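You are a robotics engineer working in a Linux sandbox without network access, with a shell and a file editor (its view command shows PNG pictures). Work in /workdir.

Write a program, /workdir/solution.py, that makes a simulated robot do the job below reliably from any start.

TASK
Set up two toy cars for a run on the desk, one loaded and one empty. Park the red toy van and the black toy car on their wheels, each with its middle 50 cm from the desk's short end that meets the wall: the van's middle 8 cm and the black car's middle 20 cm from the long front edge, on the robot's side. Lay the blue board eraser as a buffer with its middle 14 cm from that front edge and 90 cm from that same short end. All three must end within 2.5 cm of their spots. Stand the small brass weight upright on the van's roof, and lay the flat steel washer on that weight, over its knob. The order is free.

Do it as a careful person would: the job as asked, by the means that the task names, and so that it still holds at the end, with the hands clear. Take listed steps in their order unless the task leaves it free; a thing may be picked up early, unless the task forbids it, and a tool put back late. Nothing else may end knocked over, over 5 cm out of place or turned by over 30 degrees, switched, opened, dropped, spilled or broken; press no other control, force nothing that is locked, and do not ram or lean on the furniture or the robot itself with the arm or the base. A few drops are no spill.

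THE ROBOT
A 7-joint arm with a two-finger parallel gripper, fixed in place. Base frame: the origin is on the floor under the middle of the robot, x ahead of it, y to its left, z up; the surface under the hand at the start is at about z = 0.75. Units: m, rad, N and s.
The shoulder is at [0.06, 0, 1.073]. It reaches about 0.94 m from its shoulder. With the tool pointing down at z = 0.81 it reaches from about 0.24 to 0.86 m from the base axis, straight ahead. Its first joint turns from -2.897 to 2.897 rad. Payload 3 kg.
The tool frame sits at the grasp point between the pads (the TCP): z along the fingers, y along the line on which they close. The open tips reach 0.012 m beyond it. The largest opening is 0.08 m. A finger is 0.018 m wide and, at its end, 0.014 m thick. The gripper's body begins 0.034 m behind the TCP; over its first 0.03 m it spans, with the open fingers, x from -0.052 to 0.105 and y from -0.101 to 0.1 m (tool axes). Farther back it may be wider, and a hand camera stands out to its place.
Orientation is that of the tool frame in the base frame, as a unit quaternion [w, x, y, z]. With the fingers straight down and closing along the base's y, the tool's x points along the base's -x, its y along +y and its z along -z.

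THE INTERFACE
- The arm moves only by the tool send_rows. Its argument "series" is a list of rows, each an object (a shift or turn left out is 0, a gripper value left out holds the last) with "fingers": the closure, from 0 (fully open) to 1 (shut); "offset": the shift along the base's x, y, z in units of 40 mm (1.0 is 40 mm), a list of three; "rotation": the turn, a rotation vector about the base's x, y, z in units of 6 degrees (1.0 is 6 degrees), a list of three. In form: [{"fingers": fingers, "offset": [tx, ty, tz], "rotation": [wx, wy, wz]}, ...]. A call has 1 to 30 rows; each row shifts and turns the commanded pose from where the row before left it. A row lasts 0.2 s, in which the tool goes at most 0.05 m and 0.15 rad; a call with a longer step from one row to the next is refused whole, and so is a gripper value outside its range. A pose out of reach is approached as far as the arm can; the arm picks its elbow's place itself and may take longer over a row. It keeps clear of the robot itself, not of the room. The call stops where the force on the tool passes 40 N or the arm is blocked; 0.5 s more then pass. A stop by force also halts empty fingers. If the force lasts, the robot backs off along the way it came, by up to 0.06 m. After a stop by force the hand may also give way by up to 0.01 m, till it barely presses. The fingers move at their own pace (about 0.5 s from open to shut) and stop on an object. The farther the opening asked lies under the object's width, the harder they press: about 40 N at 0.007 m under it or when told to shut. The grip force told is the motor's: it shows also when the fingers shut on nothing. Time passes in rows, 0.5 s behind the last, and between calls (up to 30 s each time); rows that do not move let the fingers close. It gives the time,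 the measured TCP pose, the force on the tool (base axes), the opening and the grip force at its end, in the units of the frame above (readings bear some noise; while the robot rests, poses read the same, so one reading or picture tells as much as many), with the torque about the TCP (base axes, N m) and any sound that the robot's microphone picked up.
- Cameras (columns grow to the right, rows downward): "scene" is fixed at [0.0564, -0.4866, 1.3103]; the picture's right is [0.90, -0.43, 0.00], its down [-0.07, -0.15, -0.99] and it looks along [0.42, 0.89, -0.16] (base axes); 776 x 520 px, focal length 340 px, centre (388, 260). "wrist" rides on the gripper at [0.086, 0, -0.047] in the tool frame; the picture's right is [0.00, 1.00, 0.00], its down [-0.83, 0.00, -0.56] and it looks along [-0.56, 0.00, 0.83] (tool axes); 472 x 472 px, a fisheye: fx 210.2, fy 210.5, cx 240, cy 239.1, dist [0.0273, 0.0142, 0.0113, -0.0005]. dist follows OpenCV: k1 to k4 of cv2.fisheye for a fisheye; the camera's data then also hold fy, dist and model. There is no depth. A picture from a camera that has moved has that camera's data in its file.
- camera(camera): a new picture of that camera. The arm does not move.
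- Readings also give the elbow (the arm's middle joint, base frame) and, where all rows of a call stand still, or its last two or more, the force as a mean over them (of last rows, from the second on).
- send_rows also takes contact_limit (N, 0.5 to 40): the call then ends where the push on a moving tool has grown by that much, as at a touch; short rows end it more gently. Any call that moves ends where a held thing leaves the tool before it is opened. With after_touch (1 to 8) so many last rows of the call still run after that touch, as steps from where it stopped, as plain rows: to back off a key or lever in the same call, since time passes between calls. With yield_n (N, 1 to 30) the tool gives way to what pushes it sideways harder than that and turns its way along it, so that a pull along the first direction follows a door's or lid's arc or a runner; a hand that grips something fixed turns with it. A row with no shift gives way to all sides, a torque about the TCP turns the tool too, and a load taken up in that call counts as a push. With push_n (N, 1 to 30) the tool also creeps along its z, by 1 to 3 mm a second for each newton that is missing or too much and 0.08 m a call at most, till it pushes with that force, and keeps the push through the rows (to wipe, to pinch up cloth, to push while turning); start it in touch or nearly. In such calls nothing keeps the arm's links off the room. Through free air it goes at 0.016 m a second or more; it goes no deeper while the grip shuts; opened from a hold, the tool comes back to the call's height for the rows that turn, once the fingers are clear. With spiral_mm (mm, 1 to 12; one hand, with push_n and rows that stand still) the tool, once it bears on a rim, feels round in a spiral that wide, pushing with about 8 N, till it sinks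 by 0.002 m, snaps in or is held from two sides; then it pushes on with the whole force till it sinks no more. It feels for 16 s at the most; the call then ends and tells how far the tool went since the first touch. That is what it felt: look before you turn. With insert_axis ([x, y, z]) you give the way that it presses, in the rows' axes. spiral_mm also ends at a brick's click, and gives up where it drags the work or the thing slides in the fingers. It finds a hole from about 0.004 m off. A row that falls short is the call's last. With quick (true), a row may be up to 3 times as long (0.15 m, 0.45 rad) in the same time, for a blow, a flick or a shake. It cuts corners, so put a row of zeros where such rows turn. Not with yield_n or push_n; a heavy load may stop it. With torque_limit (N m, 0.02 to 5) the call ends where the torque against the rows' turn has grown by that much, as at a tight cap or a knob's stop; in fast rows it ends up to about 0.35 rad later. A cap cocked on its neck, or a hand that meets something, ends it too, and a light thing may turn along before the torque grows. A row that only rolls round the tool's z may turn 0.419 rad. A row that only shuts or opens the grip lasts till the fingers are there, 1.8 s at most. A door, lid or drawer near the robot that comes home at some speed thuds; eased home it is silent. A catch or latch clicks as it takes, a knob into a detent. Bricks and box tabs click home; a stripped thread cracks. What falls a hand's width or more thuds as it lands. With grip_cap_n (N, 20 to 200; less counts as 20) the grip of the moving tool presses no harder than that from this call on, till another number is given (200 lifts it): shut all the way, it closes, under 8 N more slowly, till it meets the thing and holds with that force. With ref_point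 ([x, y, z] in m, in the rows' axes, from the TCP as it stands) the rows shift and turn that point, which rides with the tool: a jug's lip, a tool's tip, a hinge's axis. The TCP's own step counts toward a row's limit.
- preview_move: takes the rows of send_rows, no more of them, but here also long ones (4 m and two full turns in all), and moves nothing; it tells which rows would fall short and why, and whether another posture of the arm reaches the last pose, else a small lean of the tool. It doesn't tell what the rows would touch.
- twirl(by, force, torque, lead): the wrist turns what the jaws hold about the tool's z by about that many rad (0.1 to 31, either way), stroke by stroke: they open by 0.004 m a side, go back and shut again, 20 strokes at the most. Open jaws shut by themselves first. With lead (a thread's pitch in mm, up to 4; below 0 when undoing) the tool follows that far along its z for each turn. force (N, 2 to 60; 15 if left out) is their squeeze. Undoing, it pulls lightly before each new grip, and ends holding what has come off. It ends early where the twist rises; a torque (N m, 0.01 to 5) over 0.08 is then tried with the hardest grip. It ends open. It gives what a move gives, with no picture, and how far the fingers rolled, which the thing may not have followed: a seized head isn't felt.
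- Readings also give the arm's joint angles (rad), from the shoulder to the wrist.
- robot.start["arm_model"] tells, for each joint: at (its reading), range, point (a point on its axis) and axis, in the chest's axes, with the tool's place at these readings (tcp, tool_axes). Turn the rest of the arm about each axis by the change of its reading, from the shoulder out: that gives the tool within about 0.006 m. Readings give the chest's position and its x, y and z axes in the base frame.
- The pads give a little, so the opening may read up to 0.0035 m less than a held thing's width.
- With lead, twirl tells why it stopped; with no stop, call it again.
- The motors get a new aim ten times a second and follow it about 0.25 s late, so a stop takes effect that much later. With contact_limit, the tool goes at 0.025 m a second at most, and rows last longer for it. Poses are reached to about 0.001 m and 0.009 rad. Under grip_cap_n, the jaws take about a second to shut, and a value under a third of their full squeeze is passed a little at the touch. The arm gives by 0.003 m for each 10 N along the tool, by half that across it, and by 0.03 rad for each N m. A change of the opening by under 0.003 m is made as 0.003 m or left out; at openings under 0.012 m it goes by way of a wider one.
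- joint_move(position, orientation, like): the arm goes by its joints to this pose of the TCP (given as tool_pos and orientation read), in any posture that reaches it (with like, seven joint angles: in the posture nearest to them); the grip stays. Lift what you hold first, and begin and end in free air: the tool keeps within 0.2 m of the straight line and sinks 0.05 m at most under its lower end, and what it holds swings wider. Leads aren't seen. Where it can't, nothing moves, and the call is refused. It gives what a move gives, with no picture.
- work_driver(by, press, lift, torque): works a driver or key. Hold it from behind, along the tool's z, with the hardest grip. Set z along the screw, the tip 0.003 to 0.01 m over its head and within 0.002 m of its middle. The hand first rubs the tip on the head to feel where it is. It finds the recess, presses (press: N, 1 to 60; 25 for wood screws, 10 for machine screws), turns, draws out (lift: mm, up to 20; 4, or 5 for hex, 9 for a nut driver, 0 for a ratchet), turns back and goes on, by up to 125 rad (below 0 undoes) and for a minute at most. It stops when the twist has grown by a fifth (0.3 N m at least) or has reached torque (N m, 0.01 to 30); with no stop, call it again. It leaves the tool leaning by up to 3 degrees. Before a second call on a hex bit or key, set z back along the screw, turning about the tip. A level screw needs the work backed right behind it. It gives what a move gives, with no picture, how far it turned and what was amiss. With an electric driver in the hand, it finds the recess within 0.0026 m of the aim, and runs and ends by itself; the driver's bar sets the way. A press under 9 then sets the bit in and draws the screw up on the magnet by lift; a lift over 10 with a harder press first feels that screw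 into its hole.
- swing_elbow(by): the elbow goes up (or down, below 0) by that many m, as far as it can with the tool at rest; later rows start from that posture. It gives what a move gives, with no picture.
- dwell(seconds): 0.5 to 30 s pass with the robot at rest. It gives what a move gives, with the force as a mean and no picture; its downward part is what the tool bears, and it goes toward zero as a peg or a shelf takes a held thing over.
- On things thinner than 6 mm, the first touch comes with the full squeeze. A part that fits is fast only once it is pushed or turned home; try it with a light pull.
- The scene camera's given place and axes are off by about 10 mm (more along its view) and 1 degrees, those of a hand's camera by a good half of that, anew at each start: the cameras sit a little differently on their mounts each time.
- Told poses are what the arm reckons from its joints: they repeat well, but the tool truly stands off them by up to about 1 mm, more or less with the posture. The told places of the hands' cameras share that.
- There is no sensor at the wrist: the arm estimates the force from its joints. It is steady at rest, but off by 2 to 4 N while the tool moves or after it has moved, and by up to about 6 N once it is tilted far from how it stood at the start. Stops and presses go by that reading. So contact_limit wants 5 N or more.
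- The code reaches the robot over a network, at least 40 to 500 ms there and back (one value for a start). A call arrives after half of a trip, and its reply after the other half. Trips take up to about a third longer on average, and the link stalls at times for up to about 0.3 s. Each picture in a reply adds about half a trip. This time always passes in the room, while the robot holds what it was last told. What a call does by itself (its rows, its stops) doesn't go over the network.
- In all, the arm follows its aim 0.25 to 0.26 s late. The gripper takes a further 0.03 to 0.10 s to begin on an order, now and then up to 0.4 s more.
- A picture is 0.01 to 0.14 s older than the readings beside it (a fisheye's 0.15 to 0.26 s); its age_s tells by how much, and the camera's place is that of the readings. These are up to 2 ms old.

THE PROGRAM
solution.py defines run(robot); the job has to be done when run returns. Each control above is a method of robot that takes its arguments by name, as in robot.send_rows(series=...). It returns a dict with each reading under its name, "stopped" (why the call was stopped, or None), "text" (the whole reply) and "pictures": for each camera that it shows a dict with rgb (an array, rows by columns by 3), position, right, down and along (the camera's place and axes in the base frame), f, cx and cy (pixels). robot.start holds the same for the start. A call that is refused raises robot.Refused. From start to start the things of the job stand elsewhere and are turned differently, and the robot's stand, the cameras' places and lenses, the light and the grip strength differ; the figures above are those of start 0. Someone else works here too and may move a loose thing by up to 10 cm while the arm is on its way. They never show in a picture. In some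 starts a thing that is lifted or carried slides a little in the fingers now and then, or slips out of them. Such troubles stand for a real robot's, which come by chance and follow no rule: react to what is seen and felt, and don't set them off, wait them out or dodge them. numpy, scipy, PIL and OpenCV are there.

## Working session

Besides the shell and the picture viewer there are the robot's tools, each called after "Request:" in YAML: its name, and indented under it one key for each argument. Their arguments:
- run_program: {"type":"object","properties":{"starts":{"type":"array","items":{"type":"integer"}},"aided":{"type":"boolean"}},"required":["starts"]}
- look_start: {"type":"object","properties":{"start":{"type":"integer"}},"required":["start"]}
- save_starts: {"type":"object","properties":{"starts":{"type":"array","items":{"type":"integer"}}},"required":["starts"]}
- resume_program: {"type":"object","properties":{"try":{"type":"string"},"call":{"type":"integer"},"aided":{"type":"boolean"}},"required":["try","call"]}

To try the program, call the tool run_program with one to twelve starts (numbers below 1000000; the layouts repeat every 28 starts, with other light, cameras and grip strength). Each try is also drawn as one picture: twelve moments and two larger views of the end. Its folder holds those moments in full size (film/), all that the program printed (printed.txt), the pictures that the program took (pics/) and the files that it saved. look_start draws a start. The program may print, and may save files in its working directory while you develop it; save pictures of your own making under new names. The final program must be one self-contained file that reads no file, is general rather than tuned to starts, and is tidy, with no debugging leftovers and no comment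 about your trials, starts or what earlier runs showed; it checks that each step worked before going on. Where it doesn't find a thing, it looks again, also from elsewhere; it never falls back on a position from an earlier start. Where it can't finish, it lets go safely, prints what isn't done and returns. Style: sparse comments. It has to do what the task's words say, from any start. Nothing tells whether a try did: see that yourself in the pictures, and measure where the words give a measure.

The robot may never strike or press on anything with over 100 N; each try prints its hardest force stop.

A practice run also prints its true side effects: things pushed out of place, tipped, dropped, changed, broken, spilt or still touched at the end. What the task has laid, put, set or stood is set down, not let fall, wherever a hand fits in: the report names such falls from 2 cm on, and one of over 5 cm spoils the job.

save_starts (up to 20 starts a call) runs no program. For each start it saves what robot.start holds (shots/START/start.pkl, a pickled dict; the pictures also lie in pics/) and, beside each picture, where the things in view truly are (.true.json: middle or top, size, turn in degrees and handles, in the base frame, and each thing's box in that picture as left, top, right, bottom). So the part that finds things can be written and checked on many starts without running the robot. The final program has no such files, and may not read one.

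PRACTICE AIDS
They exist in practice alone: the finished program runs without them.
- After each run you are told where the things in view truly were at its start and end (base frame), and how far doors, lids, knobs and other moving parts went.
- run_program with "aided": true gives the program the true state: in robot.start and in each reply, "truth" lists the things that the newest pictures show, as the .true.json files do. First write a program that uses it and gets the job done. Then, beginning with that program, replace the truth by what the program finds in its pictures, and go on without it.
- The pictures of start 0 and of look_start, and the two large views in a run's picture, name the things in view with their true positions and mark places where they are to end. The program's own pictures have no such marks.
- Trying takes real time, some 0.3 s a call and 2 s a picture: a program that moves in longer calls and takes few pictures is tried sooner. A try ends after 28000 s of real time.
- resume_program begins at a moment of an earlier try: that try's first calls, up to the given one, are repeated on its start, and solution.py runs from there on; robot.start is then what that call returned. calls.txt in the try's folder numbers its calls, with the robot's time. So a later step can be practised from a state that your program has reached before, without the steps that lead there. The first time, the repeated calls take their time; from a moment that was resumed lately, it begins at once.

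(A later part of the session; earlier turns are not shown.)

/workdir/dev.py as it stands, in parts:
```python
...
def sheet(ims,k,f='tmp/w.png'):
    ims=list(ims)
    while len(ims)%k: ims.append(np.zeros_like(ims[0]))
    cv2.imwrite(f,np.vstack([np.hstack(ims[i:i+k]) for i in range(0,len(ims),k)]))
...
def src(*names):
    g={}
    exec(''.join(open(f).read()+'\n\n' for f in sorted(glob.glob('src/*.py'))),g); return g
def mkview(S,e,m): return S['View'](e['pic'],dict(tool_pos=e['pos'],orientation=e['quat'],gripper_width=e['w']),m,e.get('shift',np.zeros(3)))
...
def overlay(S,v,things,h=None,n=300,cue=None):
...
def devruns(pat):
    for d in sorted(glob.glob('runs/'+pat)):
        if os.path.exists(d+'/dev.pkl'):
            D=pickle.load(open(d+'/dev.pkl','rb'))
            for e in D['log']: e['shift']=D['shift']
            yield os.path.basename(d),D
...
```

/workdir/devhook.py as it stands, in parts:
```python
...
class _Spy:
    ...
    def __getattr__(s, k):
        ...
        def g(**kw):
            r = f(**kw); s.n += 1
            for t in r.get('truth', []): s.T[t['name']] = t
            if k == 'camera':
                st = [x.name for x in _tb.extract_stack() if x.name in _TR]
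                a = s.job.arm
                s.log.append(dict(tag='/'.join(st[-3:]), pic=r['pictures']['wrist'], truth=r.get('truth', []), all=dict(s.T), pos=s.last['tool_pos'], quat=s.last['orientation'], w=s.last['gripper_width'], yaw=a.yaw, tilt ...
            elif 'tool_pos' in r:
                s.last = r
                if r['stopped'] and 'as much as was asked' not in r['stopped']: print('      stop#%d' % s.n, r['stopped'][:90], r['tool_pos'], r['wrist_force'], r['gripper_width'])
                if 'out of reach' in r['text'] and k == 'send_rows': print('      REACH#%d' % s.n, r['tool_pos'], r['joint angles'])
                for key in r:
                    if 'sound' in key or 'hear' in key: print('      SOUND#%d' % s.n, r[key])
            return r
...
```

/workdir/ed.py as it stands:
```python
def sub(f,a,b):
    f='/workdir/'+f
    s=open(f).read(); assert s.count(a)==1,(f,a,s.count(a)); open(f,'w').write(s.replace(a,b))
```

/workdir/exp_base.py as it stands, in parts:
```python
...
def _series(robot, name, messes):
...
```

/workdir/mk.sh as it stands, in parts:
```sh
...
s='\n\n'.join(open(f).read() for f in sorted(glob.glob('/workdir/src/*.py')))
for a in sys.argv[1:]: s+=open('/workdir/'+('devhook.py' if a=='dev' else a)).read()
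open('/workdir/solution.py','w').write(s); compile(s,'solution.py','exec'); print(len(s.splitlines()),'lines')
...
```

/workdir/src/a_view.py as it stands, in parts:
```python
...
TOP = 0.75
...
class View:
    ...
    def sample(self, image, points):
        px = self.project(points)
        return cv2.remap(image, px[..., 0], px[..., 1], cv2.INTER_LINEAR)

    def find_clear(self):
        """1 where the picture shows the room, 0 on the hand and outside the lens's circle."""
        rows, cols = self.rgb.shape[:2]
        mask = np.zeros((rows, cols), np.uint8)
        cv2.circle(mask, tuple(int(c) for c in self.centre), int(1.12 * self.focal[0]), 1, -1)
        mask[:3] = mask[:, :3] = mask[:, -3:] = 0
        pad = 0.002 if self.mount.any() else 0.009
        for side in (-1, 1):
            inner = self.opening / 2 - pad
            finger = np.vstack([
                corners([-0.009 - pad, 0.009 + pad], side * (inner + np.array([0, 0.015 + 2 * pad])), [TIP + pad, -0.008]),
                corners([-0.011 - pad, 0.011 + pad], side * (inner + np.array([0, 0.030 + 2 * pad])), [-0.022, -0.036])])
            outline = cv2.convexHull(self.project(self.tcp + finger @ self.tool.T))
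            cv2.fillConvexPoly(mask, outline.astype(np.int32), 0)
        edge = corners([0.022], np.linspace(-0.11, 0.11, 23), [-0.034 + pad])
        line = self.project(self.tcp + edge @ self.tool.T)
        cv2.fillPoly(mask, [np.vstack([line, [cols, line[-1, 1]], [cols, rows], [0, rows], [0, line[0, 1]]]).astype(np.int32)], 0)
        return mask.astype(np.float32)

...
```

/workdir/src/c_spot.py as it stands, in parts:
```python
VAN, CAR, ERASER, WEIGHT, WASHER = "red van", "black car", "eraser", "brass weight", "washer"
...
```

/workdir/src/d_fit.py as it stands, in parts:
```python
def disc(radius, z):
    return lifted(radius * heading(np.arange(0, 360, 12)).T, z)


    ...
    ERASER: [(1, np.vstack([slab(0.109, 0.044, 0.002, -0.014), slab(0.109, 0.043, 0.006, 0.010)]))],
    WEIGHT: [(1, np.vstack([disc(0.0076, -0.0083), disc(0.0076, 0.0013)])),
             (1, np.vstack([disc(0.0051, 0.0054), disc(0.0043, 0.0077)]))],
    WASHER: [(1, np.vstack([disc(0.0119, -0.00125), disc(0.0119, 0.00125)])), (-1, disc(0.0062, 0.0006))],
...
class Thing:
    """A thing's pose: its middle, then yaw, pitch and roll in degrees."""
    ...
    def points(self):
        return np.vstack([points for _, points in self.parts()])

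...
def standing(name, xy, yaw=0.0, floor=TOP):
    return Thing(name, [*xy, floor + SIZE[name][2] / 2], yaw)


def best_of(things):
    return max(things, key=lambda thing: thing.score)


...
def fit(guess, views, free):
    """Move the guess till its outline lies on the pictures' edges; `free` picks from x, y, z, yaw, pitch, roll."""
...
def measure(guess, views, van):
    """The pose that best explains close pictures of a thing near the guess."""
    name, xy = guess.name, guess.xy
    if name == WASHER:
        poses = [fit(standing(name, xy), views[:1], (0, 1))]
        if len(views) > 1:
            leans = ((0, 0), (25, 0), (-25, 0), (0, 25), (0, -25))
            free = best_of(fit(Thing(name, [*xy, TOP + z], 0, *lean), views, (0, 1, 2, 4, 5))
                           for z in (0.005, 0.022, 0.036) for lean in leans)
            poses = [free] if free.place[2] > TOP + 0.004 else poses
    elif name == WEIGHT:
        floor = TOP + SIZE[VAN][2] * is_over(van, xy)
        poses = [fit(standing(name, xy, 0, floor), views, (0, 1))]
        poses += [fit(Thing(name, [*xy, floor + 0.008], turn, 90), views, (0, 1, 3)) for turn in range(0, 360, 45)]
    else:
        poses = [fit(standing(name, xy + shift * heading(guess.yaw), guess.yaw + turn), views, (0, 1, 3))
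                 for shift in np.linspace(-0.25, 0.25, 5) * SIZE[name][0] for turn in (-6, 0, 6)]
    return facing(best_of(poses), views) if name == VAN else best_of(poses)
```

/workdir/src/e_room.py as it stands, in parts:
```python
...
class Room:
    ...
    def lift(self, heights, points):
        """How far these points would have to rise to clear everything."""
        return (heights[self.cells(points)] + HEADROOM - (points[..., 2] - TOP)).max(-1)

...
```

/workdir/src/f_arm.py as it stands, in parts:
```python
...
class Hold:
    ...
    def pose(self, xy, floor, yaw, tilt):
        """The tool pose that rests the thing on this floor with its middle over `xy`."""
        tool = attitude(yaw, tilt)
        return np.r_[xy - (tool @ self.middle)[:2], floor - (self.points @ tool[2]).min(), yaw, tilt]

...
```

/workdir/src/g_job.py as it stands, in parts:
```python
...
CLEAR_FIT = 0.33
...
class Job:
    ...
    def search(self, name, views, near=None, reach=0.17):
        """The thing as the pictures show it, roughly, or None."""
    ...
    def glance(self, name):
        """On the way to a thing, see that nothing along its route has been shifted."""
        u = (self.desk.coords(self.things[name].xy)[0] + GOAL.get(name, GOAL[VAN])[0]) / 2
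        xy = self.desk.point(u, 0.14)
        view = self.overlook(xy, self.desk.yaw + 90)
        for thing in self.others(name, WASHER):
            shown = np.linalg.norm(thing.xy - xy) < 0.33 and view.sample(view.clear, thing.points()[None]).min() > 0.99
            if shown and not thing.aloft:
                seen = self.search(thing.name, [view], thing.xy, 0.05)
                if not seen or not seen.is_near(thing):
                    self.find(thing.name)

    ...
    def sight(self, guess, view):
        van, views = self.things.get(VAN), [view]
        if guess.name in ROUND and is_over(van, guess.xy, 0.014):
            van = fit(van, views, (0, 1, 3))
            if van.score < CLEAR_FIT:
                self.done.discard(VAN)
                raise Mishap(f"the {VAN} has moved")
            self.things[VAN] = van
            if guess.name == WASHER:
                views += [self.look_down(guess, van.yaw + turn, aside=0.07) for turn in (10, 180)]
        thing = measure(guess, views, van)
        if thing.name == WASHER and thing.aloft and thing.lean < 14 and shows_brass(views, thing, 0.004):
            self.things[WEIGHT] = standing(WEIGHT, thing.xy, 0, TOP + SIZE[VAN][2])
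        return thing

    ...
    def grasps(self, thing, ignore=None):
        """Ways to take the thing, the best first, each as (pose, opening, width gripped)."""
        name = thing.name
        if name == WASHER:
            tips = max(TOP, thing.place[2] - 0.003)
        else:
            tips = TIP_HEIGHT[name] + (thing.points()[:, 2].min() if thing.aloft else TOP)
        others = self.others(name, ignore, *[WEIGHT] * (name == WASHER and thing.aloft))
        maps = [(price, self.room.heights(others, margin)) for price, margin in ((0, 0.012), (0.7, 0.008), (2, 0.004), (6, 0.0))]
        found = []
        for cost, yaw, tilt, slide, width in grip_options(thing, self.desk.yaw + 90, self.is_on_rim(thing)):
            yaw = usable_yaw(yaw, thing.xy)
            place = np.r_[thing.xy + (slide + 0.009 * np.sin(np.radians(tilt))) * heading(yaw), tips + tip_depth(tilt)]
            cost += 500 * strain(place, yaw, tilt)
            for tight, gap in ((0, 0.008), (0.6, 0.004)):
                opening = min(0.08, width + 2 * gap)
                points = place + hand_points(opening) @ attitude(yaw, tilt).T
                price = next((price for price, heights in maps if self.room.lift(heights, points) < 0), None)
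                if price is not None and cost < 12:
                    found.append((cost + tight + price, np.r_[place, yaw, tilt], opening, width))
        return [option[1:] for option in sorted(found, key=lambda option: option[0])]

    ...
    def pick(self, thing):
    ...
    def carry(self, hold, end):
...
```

```bash
cd /workdir && grep -v "route\|release\|carry.*None\|search.*err \[ *-\?[0-3]\.\|put_aside" runs/018_start17/out.txt | sed 's/ |  w0.0[78][0-9]* *$//' | cut -c1-170 | grep -v "sight \(eraser\|black\)"
```

```text
  #12-16 t486 p5 sight washer -> washer(0.2050 0.4736 0.7858 y0 l3 s0.59)[err [ 0.  -0.4  0.8] y0 tl5]
  #23-23 t504 p7 sight red van -> red van(0.2152 0.4667 0.7620 y-44 l0 s0.53)[err [ 1.2  0.7 -2. ] y-0 tl0]
  #39-39 t534 p12 search eraser -> eraser(0.5508 0.2369 0.7640 y45 l0 s0.54)[err [11.8 11.9  0. ] y-0 tl0]
  #46-46 t547 p14 sight red van -> red van(0.2149 0.4666 0.7620 y-44 l0 s0.53)[err [ 0.9  0.6 -2. ] y-0 tl0]
  #49-54 t564 p17 sight washer -> washer(0.2049 0.4738 0.7856 y0 l4 s0.59)[err [-0.1 -0.2  0.6] y0 tl5]
  ## START red(0.500 0.080 z14 t0) era(0.900 0.140 z14 t0) bla(0.500 0.199 z12 t0) bra(0.489 0.079 z32 t6) was(0.488 0.079 z35 t5) t578
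  #64-68 t593 p21 sight washer -> washer(0.2052 0.4738 0.7858 y0 l4 s0.59)[err [ 0.2 -0.2  0.8] y0 tl5]
  #68-74 t612 p21 pick washer -> [-0.0003 -0.      0.0086] | [ 0.205   0.4736  0.7944 45.0279  0.1678] w0.0228 18N
  #85-85 t637 p22 sight washer -> washer(0.2006 0.5946 0.7512 y0 l0 s0.54)[err [0.6 0.6 0.2] y0 tl0]
  #88-88 t641 p23 sight brass weight -> brass weight(0.2049 0.4738 0.7823 y0 l0 s0.82)[err [-0.1  0.8  0.3] y0 tl6]
  #88-88 pick brass weight(0.2049 0.4738 0.7823 y0 l0 s0.82)[err [-0.1  0.8  0.3] y0 tl6] RAISED Mishap('there is no room to take the brass weight')
  #92-92 t645 p24 sight brass weight -> brass weight(0.2053 0.4737 0.7823 y0 l0 s0.82)[err [0.3 0.7 0.3] y0 tl6]
  #92-92 pick brass weight(0.2053 0.4737 0.7823 y0 l0 s0.82)[err [0.3 0.7 0.3] y0 tl6] RAISED Mishap('there is no room to take the brass weight')
  #96-96 t650 p25 sight brass weight -> brass weight(0.2051 0.4738 0.7823 y0 l0 s0.82)[err [0.1 0.8 0.3] y0 tl6]
  #96-96 pick brass weight(0.2051 0.4738 0.7823 y0 l0 s0.82)[err [0.1 0.8 0.3] y0 tl6] RAISED Mishap('there is no room to take the brass weight')
  #100-100 t654 p26 sight brass weight -> brass weight(0.2056 0.4735 0.7823 y0 l0 s0.81)[err [0.6 0.5 0.3] y0 tl6]
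  #100-100 pick brass weight(0.2056 0.4735 0.7823 y0 l0 s0.81)[err [0.6 0.5 0.3] y0 tl6] RAISED Mishap('there is no room to take the brass weight')
  ## mess failed there is no room to take the brass weight
  ## MESS m_lie [] red(0.500 0.080 z14 t0) era(0.900 0.140 z14 t0) bla(0.500 0.199 z12 t0) bra(0.488 0.078 z32 t6) was(0.399 0.160 z1 t0) t661
  #110-110 t668 p28 sight washer -> washer(0.2005 0.5945 0.7512 y0 l0 s0.54)[err [0.5 0.5 0.2] y0 tl0]
  #116-116 t676 p30 sight washer -> washer(0.2001 0.5942 0.7512 y0 l0 s0.53)[err [0.1 0.2 0.2] y0 tl0]
  #116-125 pick washer(0.2001 0.5942 0.7512 y0 l0 s0.53)[err [0.1 0.2 0.2] y0 tl0] RAISED Mishap('the fingers landed on something')
washer: the fingers landed on something
  #130-130 t697 p31 sight washer -> washer(0.2004 0.5943 0.7512 y0 l0 s0.53)[err [0.4 0.3 0.2] y0 tl0]
  #136-136 t705 p33 sight washer -> washer(0.2002 0.5944 0.7512 y0 l0 s0.54)[err [0.2 0.4 0.2] y0 tl0]
  #136-143 t720 p33 pick washer -> [-0.0002  0.      0.0115] | [ 0.2003  0.594   0.7627 45.178  -0.    ] w0.0226 20N
      slide -1.0 mid [-0.2  0.  11.5] [-0.2  0.2 11.3]
  #155-159 t749 p37 sight washer -> washer(0.2036 0.4715 0.7857 y0 l12 s0.56)[err [-0.4  0.5  0.7] y0 tl11]
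  #170-170 t776 p40 sight red van -> red van(0.2150 0.4669 0.7620 y-44 l0 s0.48)[err [ 1.   0.9 -2. ] y-0 tl0]
  #173-178 t792 p43 sight washer -> washer(0.2036 0.4716 0.7856 y0 l13 s0.54)[err [-0.4  0.6  0.6] y0 tl11]
  ## FIXED red(0.500 0.080 z14 t0) era(0.900 0.140 z14 t0) bla(0.500 0.199 z12 t0) bra(0.488 0.078 z32 t6) was(0.489 0.076 z35 t11) t808
  #188-193 t824 p47 sight washer -> washer(0.2039 0.4714 0.7853 y0 l12 s0.53)[err [-0.1  0.4  0.3] y0 tl11]
  #193-199 t842 p47 pick washer -> [0.0001 0.     0.0093] | [ 0.204   0.4715  0.7946 44.7729  0.0872] w0.0227 17N
  #210-210 t867 p48 sight washer -> washer(0.1935 0.5735 0.7512 y0 l0 s0.53)[err [-0.5  0.5  0.2] y0 tl0]
  #213-213 t871 p49 sight brass weight -> brass weight(0.2039 0.4720 0.7823 y0 l0 s0.81)[err [-0.1  0.   0.3] y0 tl6]
  #216-216 t875 p50 sight washer -> washer(0.1936 0.5734 0.7512 y0 l0 s0.52)[err [-0.4  0.4  0.2] y0 tl0]
  #216-223 t889 p50 pick washer -> [ 0.0002 -0.      0.0112] | [ 0.1937  0.5736  0.7625 44.7729 -0.0872] w0.0226 18N
  ## MESS m_drop ['washer', 0.003] red(0.500 0.081 z14 t0) era(0.900 0.140 z14 t0) bla(0.500 0.199 z12 t0) bra(0.489 0.076 z32 t6) was(0.482 0.117 z1 t180) t907
  #244-244 t927 p53 sight washer -> washer(0.2284 0.5039 0.7512 y0 l0 s0.48)[err [ 0.4 -0.1  0.2] y0 tl180]
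  #248-248 t936 p54 sight brass weight -> brass weight(0.2035 0.4721 0.7823 y0 l0 s0.80)[err [-0.5  1.1  0.3] y0 tl6]
  #255-255 t951 p56 sight washer -> washer(0.2287 0.5040 0.7512 y0 l0 s0.50)[err [0.7 0.  0.2] y0 tl180]
  #255-262 t965 p56 pick washer -> [ 0.0032 -0.      0.0121] | [  0.2278   0.5027   0.7637 224.6274  -7.6848] w0.0229 18N
      slide -0.4 mid [ 3.2 -0.  12.1] [ 3.2  0.1 12.5]
  #278-282 t1004 p60 sight washer -> washer(0.2024 0.4726 0.7859 y0 l9 s0.59)[err [-0.6  0.6  0.9] y-0 tl173]
  #287-287 t1020 p61 search eraser -> eraser(0.5512 0.2371 0.7640 y45 l0 s0.53)[err [12.2 12.1  0. ] y-0 tl0]
  #295-295 t1038 p63 sight red van -> red van(0.2133 0.4665 0.7620 y-44 l0 s0.55)[err [-0.7 -0.5 -2. ] y0 tl0]
  #298-303 t1055 p66 sight washer -> washer(0.2027 0.4724 0.7861 y0 l6 s0.59)[err [-0.3  0.4  1.1] y-0 tl173]
  ## FIXED red(0.499 0.081 z14 t0) era(0.900 0.140 z14 t0) bla(0.500 0.199 z12 t0) bra(0.488 0.077 z32 t6) was(0.488 0.076 z35 t173) t1068
  #311-315 t1082 p70 sight washer -> washer(0.2026 0.4721 0.7858 y0 l7 s0.60)[err [-0.4  0.1  0.8] y-0 tl173]
  #315-321 t1099 p70 pick washer -> [0.0002 0.     0.0089] | [ 0.2028  0.4722  0.7947 45.0285  0.1936] w0.0231 18N
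      stop#323 stopped in row 15: the held thing left the tool; the commanded pose is now the measured on [0.1977, 0.5682, 0.8062] [0.7, 3.3, 1.0] 0.0058
  #321-323 carry washer RAISED Mishap('it slipped from the fingers')
  #330-330 t1119 p71 sight washer -> washer(0.1944 0.5581 0.7512 y0 l0 s0.48)[err [-0.6  0.1  0.2] y-0 tl180]
  #332-332 t1120 p72 sight washer -> washer(0.1947 0.5582 0.7512 y0 l0 s0.53)[err [-0.3  0.2  0.2] y-0 tl180]
  #335-335 t1124 p73 sight brass weight -> brass weight(0.2034 0.4724 0.7823 y0 l0 s0.80)[err [-0.6  0.4  0.3] y0 tl6]
  #338-338 t1128 p74 sight washer -> washer(0.1946 0.5584 0.7512 y0 l0 s0.53)[err [-0.4  0.4  0.2] y-0 tl180]
  #338-345 t1142 p74 pick washer -> [-0.      0.      0.0111] | [ 0.1948  0.5583  0.7624 44.7728  0.2555] w0.0226 17N
  ## MESS m_drop ['washer', 0.008] red(0.500 0.080 z14 t0) era(0.900 0.140 z14 t0) bla(0.500 0.199 z12 t0) bra(0.488 0.077 z32 t6) was(0.492 0.045 z1 t0) t1159
  #362-362 t1166 p77 sight washer -> washer(0.1836 0.4480 0.7512 y0 l0 s0.55)[err [-0.4  1.   0.2] y-0 tl0]
  #365-365 t1168 p78 sight brass weight -> brass weight(0.2034 0.4723 0.7823 y0 l0 s0.80)[err [-0.6  0.3  0.3] y0 tl6]
  #371-371 t1177 p80 sight washer -> washer(0.1834 0.4478 0.7512 y0 l0 s0.56)[err [-0.6  0.8  0.2] y-0 tl0]
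  #371-379 t1193 p80 pick washer -> [ 0.0034 -0.      0.0119] | [ 0.1843  0.4493  0.7635 44.905  -8.0713] w0.0228 18N
      slide -0.6 mid [ 3.4 -0.  11.9] [ 3.   0.2 12.1]
  #391-396 t1222 p84 sight washer -> washer(0.2024 0.4726 0.7856 y0 l6 s0.59)[err [-0.6  0.6  0.6] y-0 tl6]
  #408-408 t1251 p87 sight red van -> red van(0.2137 0.4671 0.7620 y-44 l0 s0.53)[err [-0.3  0.1 -2. ] y0 tl0]
  #411-415 t1266 p90 sight washer -> washer(0.2026 0.4726 0.7854 y0 l6 s0.61)[err [-0.4  0.6  0.4] y-0 tl6]
  ## FIXED red(0.499 0.081 z14 t0) era(0.900 0.140 z14 t0) bla(0.500 0.199 z12 t0) bra(0.488 0.076 z32 t6) was(0.488 0.076 z35 t6) t1281
  #425-430 t1297 p94 sight washer -> washer(0.2024 0.4727 0.7859 y0 l6 s0.59)[err [-0.6  0.7  0.9] y-0 tl6]
  #430-436 t1314 p94 pick washer -> [-0.0002 -0.      0.0093] | [ 0.2021  0.4729  0.7952 44.9218  0.274 ] w0.0229 18N
  #447-447 t1339 p95 sight washer -> washer(0.2011 0.5799 0.7512 y0 l0 s0.53)[err [ 0.1 -0.1  0.2] y-0 tl0]
  #450-450 t1343 p96 sight brass weight -> brass weight(0.2016 0.4741 0.7823 y0 l0 s0.81)[err [-0.4  0.1  0.3] y0 tl6]
  #450-450 pick brass weight(0.2016 0.4741 0.7823 y0 l0 s0.81)[err [-0.4  0.1  0.3] y0 tl6] RAISED Mishap('there is no room to take the brass weight')
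  #454-454 t1347 p97 sight brass weight -> brass weight(0.2015 0.4742 0.7823 y0 l0 s0.81)[err [-0.5  0.2  0.3] y0 tl6]
  #454-454 pick brass weight(0.2015 0.4742 0.7823 y0 l0 s0.81)[err [-0.5  0.2  0.3] y0 tl6] RAISED Mishap('there is no room to take the brass weight')
  #458-458 t1352 p98 sight brass weight -> brass weight(0.2015 0.4743 0.7823 y0 l0 s0.80)[err [-0.5  0.3  0.3] y0 tl6]
  #458-458 pick brass weight(0.2015 0.4743 0.7823 y0 l0 s0.80)[err [-0.5  0.3  0.3] y0 tl6] RAISED Mishap('there is no room to take the brass weight')
  #462-462 t1356 p99 sight brass weight -> brass weight(0.2016 0.4740 0.7823 y0 l0 s0.81)[err [-0.4  0.   0.3] y0 tl6]
  #462-462 pick brass weight(0.2016 0.4740 0.7823 y0 l0 s0.81)[err [-0.4  0.   0.3] y0 tl6] RAISED Mishap('there is no room to take the brass weight')
  ## mess failed there is no room to take the brass weight
  ## MESS m_drop ['brass weight', 0.012] red(0.497 0.080 z14 t0) era(0.900 0.140 z14 t0) bla(0.500 0.199 z12 t0) bra(0.485 0.077 z32 t6) was(0.410 0.151 z1 t0) t1363
  #472-472 t1369 p101 sight washer -> washer(0.2011 0.5800 0.7512 y0 l0 s0.53)[err [ 0.1 -0.   0.2] y-0 tl0]
  #480-480 t1379 p103 sight washer -> washer(0.2010 0.5796 0.7512 y0 l0 s0.52)[err [ 0.  -0.4  0.2] y-0 tl0]
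  #480-487 t1394 p103 pick washer -> [-0.0003 -0.      0.0112] | [ 0.2005  0.5798  0.7625 45.0288  0.2374] w0.0228 19N
      slide -0.6 mid [-0.3 -0.  11.2] [-0.6  0.5 11.1]
  #499-504 t1424 p107 sight washer -> washer(0.2008 0.4750 0.7857 y0 l4 s0.58)[err [-0.2  0.   0.7] y-0 tl6]
  #518-518 t1461 p110 sight red van -> red van(0.2124 0.4691 0.7620 y-44 l0 s0.48)[err [ 0.4  1.1 -2. ] y-0 tl0]
  #521-526 t1478 p113 sight washer -> washer(0.2009 0.4751 0.7856 y0 l3 s0.59)[err [-0.1  0.1  0.6] y-0 tl6]
  ## FIXED red(0.497 0.080 z14 t0) era(0.900 0.140 z14 t0) bla(0.500 0.199 z12 t0) bra(0.485 0.077 z32 t6) was(0.484 0.077 z35 t6) t1492
  #536-536 t1498 p115 sight red van -> red van(0.2129 0.4689 0.7620 y-44 l0 s0.50)[err [ 0.9  0.9 -2. ] y-0 tl0]
  #536-545 t1512 p116 pick red van -> [0.0005 0.     0.0032] | [  0.2131   0.4685   0.7652 -44.4114   0.1494] w0.0288 19N
  ## MESS m_van [] red(0.524 0.104 z14 t0) era(0.900 0.140 z14 t0) bla(0.500 0.199 z12 t0) bra(0.513 0.098 z32 t6) was(0.512 0.098 z35 t6) t1533
  #565-565 t1542 p119 search eraser -> eraser(0.5511 0.2369 0.7640 y45 l0 s0.54)[err [12.1 11.9  0. ] y-0 tl0]
  #567-567 t1544 p120 search eraser -> eraser(0.5509 0.2373 0.7640 y45 l0 s0.54)[err [11.9 12.3  0. ] y-0 tl0]
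  #579-579 t1567 p123 sight red van -> red van(0.2472 0.4660 0.7620 y-30 l0 s0.56)[err [-0.8  0.  -2. ] y1 tl0]
  #582-586 t1583 p126 sight washer -> washer(0.2349 0.4698 0.7855 y0 l4 s0.61)[err [-0.1 -0.2  0.5] y-0 tl6]
  #592-592 t1600 p128 sight red van -> red van(0.2478 0.4669 0.7620 y-31 l0 s0.52)[err [-0.2  0.9 -2. ] y0 tl0]
  #592-599 t1612 p129 pick red van -> [0.0075 0.     0.0036] | [  0.2542   0.463    0.7656 -30.2689   0.1107] w0.0286 19N
  #609-609 t1632 p130 sight red van -> red van(0.2142 0.4646 0.7620 y-45 l0 s0.52)[err [-0.8 -0.4 -2. ] y0 tl0]
  #612-617 t1649 p133 sight washer -> washer(0.2029 0.4717 0.7857 y0 l4 s0.58)[err [-0.1  0.7  0.7] y-0 tl6]
  #621-621 t1662 p134 search eraser -> eraser(0.5506 0.2371 0.7640 y45 l0 s0.54)[err [11.6 12.1  0. ] y-0 tl0]
  #628-628 t1675 p136 sight red van -> red van(0.2150 0.4655 0.7620 y-45 l0 s0.47)[err [ 0.   0.5 -2. ] y0 tl0]
  #631-636 t1692 p139 sight washer -> washer(0.2029 0.4716 0.7857 y0 l4 s0.58)[err [-0.1  0.6  0.7] y-0 tl6]
  ## FIXED red(0.501 0.080 z14 t0) era(0.900 0.140 z14 t0) bla(0.500 0.199 z12 t0) bra(0.489 0.076 z32 t6) was(0.488 0.076 z35 t6) t1705
  #646-651 t1721 p143 sight washer -> washer(0.2028 0.4717 0.7859 y0 l4 s0.56)[err [-0.2  0.7  0.9] y-0 tl6]
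  #651-657 t1738 p143 pick washer -> [ 0.0005 -0.      0.0093] | [ 0.2031  0.4721  0.7952 44.5172  0.0626] w0.0229 19N
      stop#659 stopped in row 18: the held thing left the tool; the commanded pose is now the measured on [0.2012, 0.5797, 0.807] [0.2, 1.9, 1.7] 0.0007
  #657-659 carry washer RAISED Mishap('it slipped from the fingers')
  #664-664 t1750 p144 sight washer -> washer(0.2013 0.5829 0.7512 y0 l0 s0.54)[err [-0.7  0.9  0.2] y-0 tl0]
  #666-666 t1751 p145 sight washer -> washer(0.2015 0.5829 0.7512 y0 l0 s0.53)[err [-0.5  0.9  0.2] y-0 tl0]
  #669-669 t1755 p146 sight brass weight -> brass weight(0.2023 0.4721 0.7823 y0 l0 s0.81)[err [-0.7  0.1  0.3] y0 tl6]
  #669-669 pick brass weight(0.2023 0.4721 0.7823 y0 l0 s0.81)[err [-0.7  0.1  0.3] y0 tl6] RAISED Mishap('there is no room to take the brass weight')
  #673-673 t1759 p147 sight brass weight -> brass weight(0.2023 0.4719 0.7823 y0 l0 s0.81)[err [-0.7 -0.1  0.3] y0 tl6]
  #673-673 pick brass weight(0.2023 0.4719 0.7823 y0 l0 s0.81)[err [-0.7 -0.1  0.3] y0 tl6] RAISED Mishap('there is no room to take the brass weight')
  #677-677 t1764 p148 sight brass weight -> brass weight(0.2025 0.4722 0.7823 y0 l0 s0.81)[err [-0.5  0.2  0.3] y0 tl6]
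  #677-677 pick brass weight(0.2025 0.4722 0.7823 y0 l0 s0.81)[err [-0.5  0.2  0.3] y0 tl6] RAISED Mishap('there is no room to take the brass weight')
  #681-681 t1768 p149 sight brass weight -> brass weight(0.2024 0.4720 0.7823 y0 l0 s0.81)[err [-0.6 -0.   0.3] y0 tl6]
  #681-681 pick brass weight(0.2024 0.4720 0.7823 y0 l0 s0.81)[err [-0.6 -0.   0.3] y0 tl6] RAISED Mishap('there is no room to take the brass weight')
  ## mess failed there is no room to take the brass weight
  ## MESS m_lie [] red(0.499 0.079 z14 t0) era(0.900 0.140 z14 t0) bla(0.500 0.199 z12 t0) bra(0.488 0.076 z32 t6) was(0.409 0.153 z1 t0) t1775
  #691-691 t1782 p151 sight washer -> washer(0.2014 0.5828 0.7512 y0 l0 s0.53)[err [-0.6  0.8  0.2] y-0 tl0]
  #697-697 t1790 p153 sight washer -> washer(0.2014 0.5829 0.7512 y0 l0 s0.53)[err [-0.6  0.9  0.2] y-0 tl0]
  #697-705 t1806 p153 pick washer -> [0.     0.     0.0113] | [ 0.2015  0.5828  0.7625 44.7724  0.1682] w0.0228 19N
      stop#707 stopped in row 12: the held thing left the tool; the commanded pose is now the measured on [0.2315, 0.5161, 0.7776] [1.2, 3.4, 0.6] 0.0062
  #705-707 carry washer RAISED Mishap('it slipped from the fingers')
washer: it slipped from the fingers
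  #717-717 t1828 p155 sight washer -> washer(0.2200 0.5312 0.7512 y0 l0 s0.49)[err [1.  0.2 0.2] y-0 tl0]
  #721-721 t1838 p156 sight brass weight -> brass weight(0.2021 0.4722 0.7823 y0 l0 s0.81)[err [-0.9  0.2  0.3] y0 tl6]
  #724-724 t1843 p157 sight red van -> red van(0.2140 0.4665 0.7620 y-45 l0 s0.51)[err [ 1.   0.5 -2. ] y0 tl0]
  #724-731 t1855 p158 pick red van -> [0.0079 0.     0.0033] | [  0.2194   0.4608   0.7653 -44.5168   0.2746] w0.0286 18N
  #741-741 t1873 p159 sight red van -> red van(0.3200 0.4460 0.7620 y-46 l0 s0.51)[err [ 0.  1. -2.] y0 tl0]
  #747-747 t1885 p161 sight red van -> red van(0.3186 0.4437 0.7620 y-41 l0 s0.54)[err [-1.4 -1.3 -2. ] y5 tl0]
  #747-754 t1897 p162 pick red van -> [-0.0057  0.      0.0033] | [  0.3219   0.4411   0.7671 139.5414  20.1362] w0.0287 19N
  #765-765 t1917 p163 sight red van -> red van(0.2129 0.4657 0.7620 y-45 l0 s0.54)[err [-1.1 -0.3 -2. ] y2 tl0]
  #768-768 t1922 p164 search brass weight -> None
  #768-768 t1922 p164 sight brass weight -> brass weight(0.1963 0.4641 0.7823 y0 l0 s-0.00)[err [-69.7  11.1  24.3] y-0 tl91]
  #768-775 t1941 p166 find brass weight -> None
  #779-779 t1946 p167 sight brass weight -> brass weight(0.2679 0.4561 0.7583 y0 l0 s0.41)[err [1.9 3.1 0.3] y-0 tl91]
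  #779-786 pick brass weight(0.2679 0.4561 0.7583 y0 l0 s0.41)[err [1.9 2.1 0.3] y-0 tl91] RAISED Mishap('the fingers did not get the brass weight')
brass weight: the fingers did not get the brass weight
  #793-793 t1968 p169 sight brass weight -> brass weight(0.2642 0.4595 0.7583 y0 l0 s0.43)[err [1.2 3.5 0.3] y-0 tl91]
  #800-800 t1978 p171 sight brass weight -> brass weight(0.2623 0.4566 0.7580 y236 l90 s0.45)[err [-0.7  0.6  0. ] y0 tl91]
  #800-807 t1990 p172 pick brass weight -> [0.0048 0.     0.0065] | [  0.2663   0.4538   0.7645 -33.2449   0.2524] w0.0162 19N
  #817-817 t2008 p173 sight brass weight -> brass weight(0.2953 0.4754 0.7580 y315 l90 s0.45)[err [-0.7  0.4  0. ] y0 tl91]
  #823-823 t2019 p175 sight brass weight -> brass weight(0.2956 0.4750 0.7580 y314 l90 s0.41)[err [-0.4 -0.   0. ] y0 tl91]
  #823-831 t2031 p176 pick brass weight -> [-0.0009  0.      0.0091] | [  0.2984   0.4732   0.7666 133.7329 -14.7391] w0.0147 19N
  #844-844 t2059 p177 sight brass weight -> brass weight(0.3664 0.3980 0.7583 y0 l0 s0.66)[err [ 0.4 -0.   0.3] y0 tl0]
  #852-852 t2070 p179 sight brass weight -> brass weight(0.3660 0.3981 0.7583 y0 l0 s0.67)[err [0.  0.1 0.3] y0 tl0]
  #852-859 t2082 p180 pick brass weight -> [-0.0007  0.      0.0053] | [ 0.3658  0.3973  0.7637 44.5609  0.0869] w0.0147 19N
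  #859-861 carry brass weight RAISED Mishap('it slipped from the fingers')
brass weight: it slipped from the fingers
  #868-868 sight brass weight(0.2082 0.4723 0.7583 y-45 l0 s0.90)[err [ 0.2 -0.7  0.3] y0 tl0] RAISED Mishap('the red van has moved')
brass weight: the red van has moved
  #880-880 t2116 p184 sight red van -> red van(0.2075 0.4480 0.7620 y-25 l0 s0.56)[err [-0.5 -0.  -2. ] y0 tl0]
  #883-883 sight brass weight(0.2082 0.4723 0.7583 y-45 l0 s0.88)[err [ 0.2 -0.7  0.3] y0 tl0] RAISED Mishap('the red van has moved')
red van: the red van has moved
  #893-893 t2136 p187 sight red van -> red van(0.2086 0.4481 0.7620 y-25 l0 s0.53)[err [ 0.6  0.1 -2. ] y0 tl0]
  #896-896 t2143 p188 sight brass weight -> brass weight(0.2081 0.4729 0.7583 y0 l0 s0.63)[err [ 0.1 -0.1  0.3] y0 tl0]
  #896-905 t2157 p189 pick brass weight -> [ 0.0051 -0.      0.0056] | [ 0.2089  0.478   0.7639 74.7943  0.3429] w0.0147 19N
  #915-915 t2175 p190 sight brass weight -> brass weight(0.1295 0.5513 0.7583 y0 l0 s0.70)[err [-0.5  0.3  0.3] y0 tl0]
  #923-923 t2186 p192 sight red van -> red van(0.2082 0.4480 0.7620 y-25 l0 s0.57)[err [ 0.2  1.  -2. ] y0 tl0]
  #923-932 t2200 p193 pick red van -> [0.0001 0.     0.0037] | [  0.2082   0.4478   0.7657 -25.1816   0.1987] w0.0288 18N
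  #942-942 t2216 p194 sight red van -> red van(0.2142 0.4667 0.7620 y-45 l0 s0.51)[err [ 0.2  0.7 -2. ] y0 tl0]
  #950-950 t2229 p196 sight brass weight -> brass weight(0.1294 0.5510 0.7583 y0 l0 s0.68)[err [-0.6  0.   0.3] y0 tl0]
  #950-957 t2241 p197 pick brass weight -> [0.0002 0.     0.0055] | [ 0.1296  0.5511  0.7638 44.9224  0.1497] w0.0147 19N
  #967-967 t2261 p198 sight brass weight -> brass weight(0.2068 0.4761 0.7823 y0 l0 s0.81)[err [-0.2  0.1  0.3] y0 tl5]
  #975-975 t2277 p200 sight washer -> washer(0.2205 0.5316 0.7512 y0 l0 s0.48)[err [1.5 0.6 0.2] y-0 tl0]
  #975-982 t2292 p200 pick washer -> [-0.     -0.      0.0113] | [  0.2209   0.5316   0.7625 269.8379  -0.0005] w0.0228 19N
      slide -0.5 mid [-0.  -0.  11.3] [-0.3  0.3 11.8]
  #996-1000 t2331 p204 sight washer -> washer(0.2059 0.4772 0.7862 y0 l4 s0.59)[err [-0.1  0.2  1.2] y0 tl1]
  #1005-1005 t2347 p205 search eraser -> eraser(0.5511 0.2370 0.7640 y45 l0 s0.54)[err [12.1 12.   0. ] y-0 tl0]
  #1013-1013 t2367 p207 sight red van -> red van(0.2122 0.4675 0.7620 y-45 l0 s0.53)[err [ 0.2  0.5 -2. ] y-0 tl0]
  #1016-1020 t2383 p210 sight washer -> washer(0.2060 0.4773 0.7859 y0 l4 s0.59)[err [-0.   0.3  0.9] y0 tl1]
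  ## FIXED red(0.497 0.079 z14 t0) era(0.900 0.140 z14 t0) bla(0.500 0.199 z12 t0) bra(0.485 0.082 z32 t5) was(0.486 0.082 z35 t1) t2398
```

```bash
cd /workdir && cat > t_e.py <<'E'
from dev import *
S=src()
D=dict(devruns('018*'))['018_start17']
ims=[];cs=[]
for p in (167,169,171,173,175,177,185):
    e=D['log'][p-1]; v=mkview(S,e,D['mount']); T=e['all']['twenty gram weight']; xy=np.array(T['centre'][:2])
    up=S['fit'](S['standing']('brass weight',xy),[v],(0,1))
    ly=S['best_of']([S['fit'](S['Thing']('brass weight',[*xy,0.758],t,90),[v],(0,1,3)) for t in range(0,360,45)])
    print(p,T['tilt'],T['size'],'%.2f %.2f'%(up.score,ly.score))
    h=30 if p!=185 else 110
    ims.append(overlay(S,v,[up,ly],h=h,n=260)); cs.append(overlay(S,v,[up,ly],h=h,n=260,cue=S['silhouette'](v,'brass weight' if p!=185 else 'red van')))
sheet(ims+cs,7)
E
python t_e.py
```

```text
167 91 [0.016, 0.016, 0.017] 0.41 0.41
169 91 [0.016, 0.016, 0.017] 0.43 0.42
171 91 [0.016, 0.016, 0.017] 0.42 0.45
173 91 [0.016, 0.016, 0.017] 0.41 0.45
175 91 [0.016, 0.016, 0.017] 0.37 0.41
177 0 [0.016, 0.016, 0.017] 0.66 0.28
185 0 [0.016, 0.016, 0.017] 0.64 0.28
```

View /workdir/tmp/w.png

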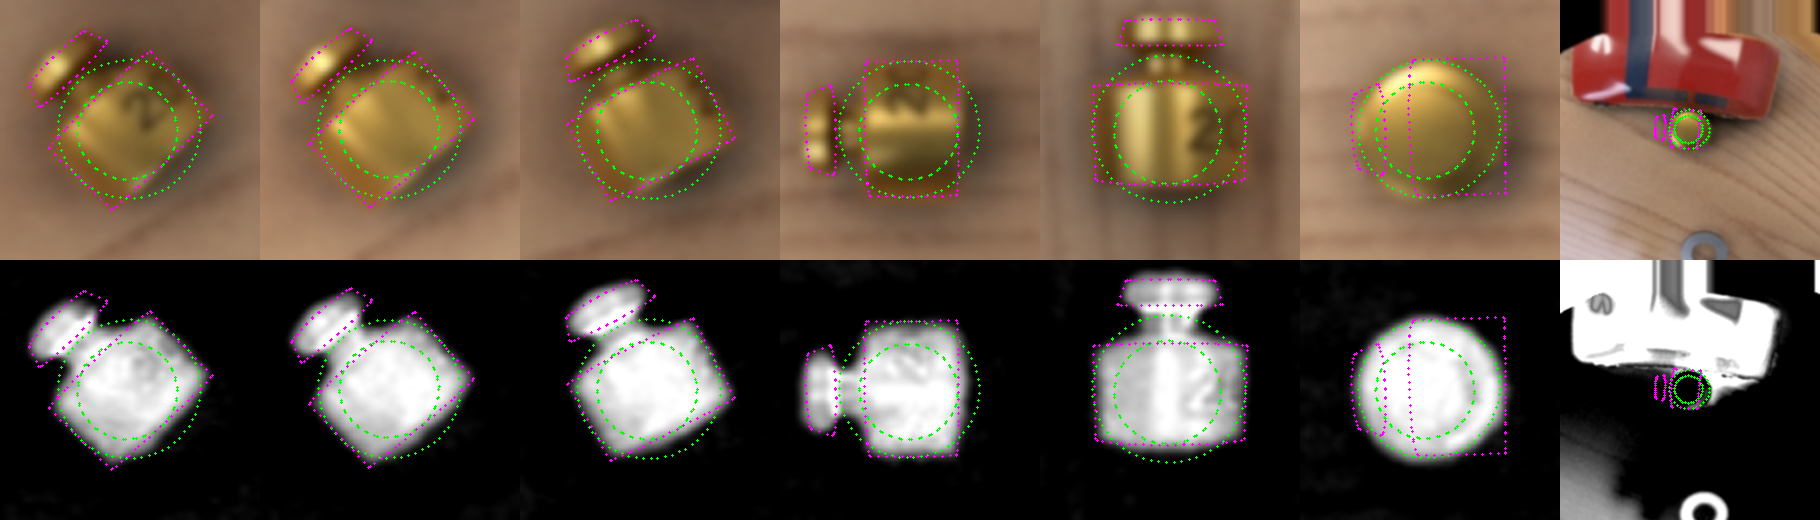

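```bash
cd /workdir && cat > t_e2.py <<'E'
from dev import *
from scipy.optimize import minimize
S=src(); W='brass weight'; disc=S['disc']
D=dict(devruns('018*'))['018_start17']
V=[]
for p in (167,169,171,173,175):
    e=D['log'][p-1]; v=mkview(S,e,D['mount']); xy=np.array(e['all']['twenty gram weight']['centre'][:2])
    V.append((v,S['best_of']([S['fit'](S['Thing'](W,[*xy,0.758],t,90),[v],(0,1,3)) for t in range(0,360,45)])))
def model(x):
    b1,b2,r2,k0,k1,kr,kr2=np.array(x)/1000
    S['SHAPE'][W]=[(1,np.vstack([disc(0.0076,-0.0083),disc(0.0076,b1),disc(r2,b2)])),(1,np.vstack([disc(kr2,k0),disc(kr,(k0+k1)/2),disc(kr2,k1)]))]
for x in ([1.3,1.3,7.6,5.4,7.7,5.1,4.3],[2,3,5,4.6,8.3,5.3,4],[2.5,3.5,4,4.6,8.3,5.3,4],[2,3.5,3,4.6,8.3,5.2,3.5],[2,3.5,3,5,8.5,5.2,3.5],[2.5,3.2,3,5,8.5,5.2,4.2],[2.5,5,2.5,5,8.5,5.2,4.2],[3,3,3,5,8.5,5.2,4.2]):
    model(x); print(x,np.round([S['fit'](t,[v],(0,1,3)).score for v,t in V],2))
E
python t_e2.py
```

```text
[1.3, 1.3, 7.6, 5.4, 7.7, 5.1, 4.3] [0.41 0.43 0.46 0.46 0.41]
[2, 3, 5, 4.6, 8.3, 5.3, 4] [0.44 0.46 0.48 0.47 0.46]
[2.5, 3.5, 4, 4.6, 8.3, 5.3, 4] [0.43 0.44 0.47 0.46 0.43]
[2, 3.5, 3, 4.6, 8.3, 5.2, 3.5] [0.46 0.47 0.49 0.48 0.46]
[2, 3.5, 3, 5, 8.5, 5.2, 3.5] [0.46 0.48 0.51 0.49 0.46]
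[2.5, 3.2, 3, 5, 8.5, 5.2, 4.2] [0.44 0.46 0.49 0.48 0.46]
[2.5, 5, 2.5, 5, 8.5, 5.2, 4.2] [0.46 0.48 0.5  0.5  0.44]
[3, 3, 3, 5, 8.5, 5.2, 4.2] [0.42 0.44 0.47 0.46 0.44]
```

```bash
cd /workdir && python - <<'E'
from ed import sub
sub('src/d_fit.py','''    WEIGHT: [(1, np.vstack([disc(0.0076, -0.0083), disc(0.0076, 0.0013)])),
             (1, np.vstack([disc(0.0051, 0.0054), disc(0.0043, 0.0077)]))],''','''    WEIGHT: [(1, np.vstack([disc(0.0076, -0.0083), disc(0.0076, 0.002), disc(0.003, 0.0035)])),
             (1, np.vstack([disc(0.0035, 0.005), disc(0.0052, 0.0067), disc(0.0035, 0.0084)]))],''')
E
cat > t_f.py <<'E'
from dev import *
S=src(); W='brass weight'
out=[]
for r,D in devruns('01[1-9]*'):
    for i,e in enumerate(D['log']):
        T=e['all'].get('twenty gram weight'); Wa=e['all'].get('washer')
        if not T or not e['tag'].endswith('examine'): continue
        v=mkview(S,e,D['mount']); cam=v.pose()[0]; xy=np.array(T['centre'][:2])
        if np.linalg.norm(cam[:2]-xy)>0.02 or cam[2]-T['centre'][2]>0.135 or Wa and np.linalg.norm(xy-Wa['centre'][:2])<0.015: continue
        fl=0.774 if T['centre'][2]>0.77 else 0.75
        up=S['fit'](S['standing'](W,xy,0,fl),[v],(0,1))
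        ly=S['best_of']([S['fit'](S['Thing'](W,[*xy,fl+0.008],t,90),[v],(0,1,3)) for t in range(0,360,45)])
        out.append((T['tilt']>45,fl,up.score,ly.score,ly.score/up.score,*(up.xy-xy)*1000))
o=np.array(out)
for k in ((0,0.75),(0,0.774),(1,0.75)):
    m=o[(o[:,0]==k[0])&(o[:,1]==k[1])]; print(k,len(m),'min',m[:,2:].min(0),'max',m[:,2:].max(0),'mean',m[:,2:].mean(0))
E
python t_f.py
```

```text
(0, 0.75) 62 min [ 0.58  0.26  0.42 -1.51 -0.81] max [0.74 0.33 0.53 1.09 1.43] mean [ 0.66  0.3   0.45 -0.15  0.31]
(0, 0.774) 50 min [ 0.73  0.28  0.36 -1.36 -0.41] max [0.84 0.38 0.48 0.59 1.51] mean [ 0.8   0.32  0.41 -0.38  0.42]
(1, 0.75) 5 min [ 0.37  0.46  1.12 -2.97  2.33] max [0.42 0.5  1.23 1.83 3.5 ] mean [ 0.41  0.48  1.18 -0.28  3.  ]
```

```bash
cd /workdir && python - <<'E'
from ed import sub
sub('src/d_fit.py','''        poses = [fit(standing(name, xy, 0, floor), views, (0, 1))]
        poses += [fit(Thing(name, [*xy, floor + 0.008], turn, 90), views, (0, 1, 3)) for turn in range(0, 360, 45)]
''','''        upright = fit(standing(name, xy, 0, floor), views, (0, 1))
        lying = best_of(fit(Thing(name, [*xy, floor + 0.008], turn, 90), views, (0, 1, 3)) for turn in range(0, 360, 45))
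        # A circle suits a lying weight fairly well, too.
        poses = [lying if lying.score > 0.8 * upright.score else upright]
''')
sub('src/g_job.py','''            if van.score < CLEAR_FIT:
''','''            if van.score < CLEAR_FIT * view.shows(van):
''')
sub('src/g_job.py','''view.sample(view.clear, thing.points()[None]).min() > 0.99''','''view.shows(thing) > 0.999''')
sub('src/a_view.py','''    def find_clear(self):''','''    def shows(self, thing):
        """What share of the thing lies in plain view."""
        return self.sample(self.clear, thing.points()[None]).mean()

    def find_clear(self):''')
sub('src/g_job.py','''        others = self.others(name, ignore, *[WEIGHT] * (name == WASHER and thing.aloft))
''','''        under = {WEIGHT: VAN, WASHER: WEIGHT}.get(name) if thing.aloft else None
        others = self.others(name, ignore, under)
''')
sub('src/g_job.py','''if self.room.lift(heights, points) < 0), None)''','''if self.room.lift(heights, points) < 0.002), None)''')
sub('devhook.py',"""                if 'out of reach' in""","""                elif r['stopped']: print('      touch#%d' % s.n, [x.name for x in _tb.extract_stack() if x.name in _TR][-1:], 'z%.1f' % ((r['tool_pos'][2] - TOP) * 1000), r['wrist_force'])
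                if 'out of reach' in""")
E
cat > exp_1.py <<'E'
def run(robot):
    _series(robot, '017_start17', [(m_lie,), (m_drop, WEIGHT, 0.004), (m_drop, WEIGHT, 0.008), (m_drop, WEIGHT, 0.012), (m_drop, WEIGHT, 0.018), (m_drop, WASHER, 0.002), (m_drop, WASHER, 0.005), (m_drop, WASHER, 0.014), (m_lie,)])
E
cat > show.sh <<'E'
#!/bin/bash
grep -v "route\|release\|touch#\|carry.*None\|search.*err \[ *-\?[0-3]\.\|search eraser\|put_aside\|slide -\?0\.\|sight.*err \[ *-\?[01]\.[0-9]* *-\?[01]\.[0-9]* *-\?[012]\.[0-9 ]*\] y-\?[0-2] tl[0-9]\]\|pick.*N$" "$@" | sed 's/ |  w0.0[78][0-9]* *$//' | cut -c1-175
E
chmod +x show.sh; ./mk.sh exp_base.py exp_1.py dev
```

```text
1424 lines
```

Request:
resume_program:
  try: "017_start17"
  call: 208
  aided: true

```text
start 17: the program ran to its end; ended at 5913 s after 3486 calls; force stops 0; side effects: mass tipped; mass on the floor; mass was dropped, not set down; picture: runs/019_start17/film.png
truly, at the start (base frame, m): red toy van middle [0.593, 0.251, 0.764], turned 45.0 degrees; oak desk middle [0.717, 0.384, 0.375], turned 45.0 degrees; black toy car middle [0.757, 0.354, 0.762], turned -17.0 degrees; board eraser middle [0.35, 0.289, 0.764], turned 45.0 degrees; twenty gram weight middle [0.45, 0.298, 0.758], turned -34.0 degrees; washer middle [0.598, 0.045, 0.751], turned -23.0 degrees; microphone mute key middle [0.504, 0.511, 0.925], slid to -0.0 (shut 0.0, open 0.002); portable drive middle [0.671, 0.335, 0.761], turned 124.0 degrees; microphone head middle [0.504, 0.511, 0.87], turned to -0.0 degrees (shut 0.0, open 35.0); blue toy car middle [0.614, 0.42, 0.762], turned -56.0 degrees
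truly, at the end (base frame, m): red toy van middle [0.212, 0.468, 0.764], turned -45.0 degrees; oak desk middle [0.717, 0.384, 0.375], turned 45.0 degrees; black toy car middle [0.299, 0.55, 0.762], turned -45.0 degrees; board eraser middle [0.539, 0.225, 0.764], turned 45.0 degrees; washer middle [0.187, 0.608, 0.751], turned -27.0 degrees; microphone head middle [0.504, 0.511, 0.87], turned to -0.0 degrees (shut 0.0, open 35.0); kit leaflet middle [0.407, 0.634, 0.751], its own corners [[0.418, 0.543, 0.75], [0.496, 0.614, 0.751], [0.397, 0.724, 0.75], [0.319, 0.653, 0.75]], 100% lying open; desk microphone middle [0.504, 0.511, 0.8], turned 45.0 degrees; microphone cord middle [0.582, 0.645, 0.781]; pen middle [0.453, 0.781, 0.765], turned 48.0 degrees; white bottle cap middle [0.619, 0.548, 0.76], turned 45.0 degrees; blue toy car middle [0.614, 0.42, 0.762], turned -56.0 degrees; mobile phone middle [0.444, 0.798, 0.755], turned 45.0 degrees; paper scrap middle [0.627, 0.627, 0.751], its own corners [[0.609, 0.596, 0.751], [0.663, 0.622, 0.751], [0.646, 0.658, 0.751], [0.592, 0.633, 0.75]], 100% lying open; top right desk drawer middle [0.437, 0.444, 0.614], slid to 0.0 (shut 0.0, open 0.4); monitor screen middle [0.621, 0.812, 1.033], turned to -0.0 degrees (shut 0.0, open 15.0)
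truly, parts that move: microphone mute key slides from 0 (shut) to 2 (open) mm: -0 at the start, -0 to -0 on the way, -0 at the end; microphone head turns from 0 (shut) to 35 (open) degrees: -0 at the start, -0 to -0 on the way, -0 at the end; black car rear right wheel turns from 0 (shut) to 360 (open) degrees: -4.1 at the start, -4.1 to -4.1 on the way, -4.1 at the end; black car front right wheel turns from 0 (shut) to 360 (open) degrees: -2.7 at the start, -2.7 to -2.7 on the way, -2.7 at the end; phone home key slides from 0 (shut) to 2 (open) mm: -0 at the start, -0 to -0 on the way, -0 at the end; top right desk drawer slides from 0 (shut) to 400 (open) mm: 0 at the start, 0 to 0 on the way, 0 at the end; red van front left wheel turns from 0 (shut) to 360 (open) degrees: 10.4 at the start, -61.4 to 10.4 on the way, -9.6 at the end; top left desk drawer slides from 0 (shut) to 400 (open) mm: 0 at the start, 0 to 0 on the way, 0 at the end
ight was not found / brass weight: the brass weight was not found / brass weight: the brass weight was not found / brass weight: the brass weight was not found / brass weight: the brass weight was not found / brass weight: the brass weight was not found / brass weight: the brass weight was not found t5913 calls 3486 pics 967 cpu 208
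```

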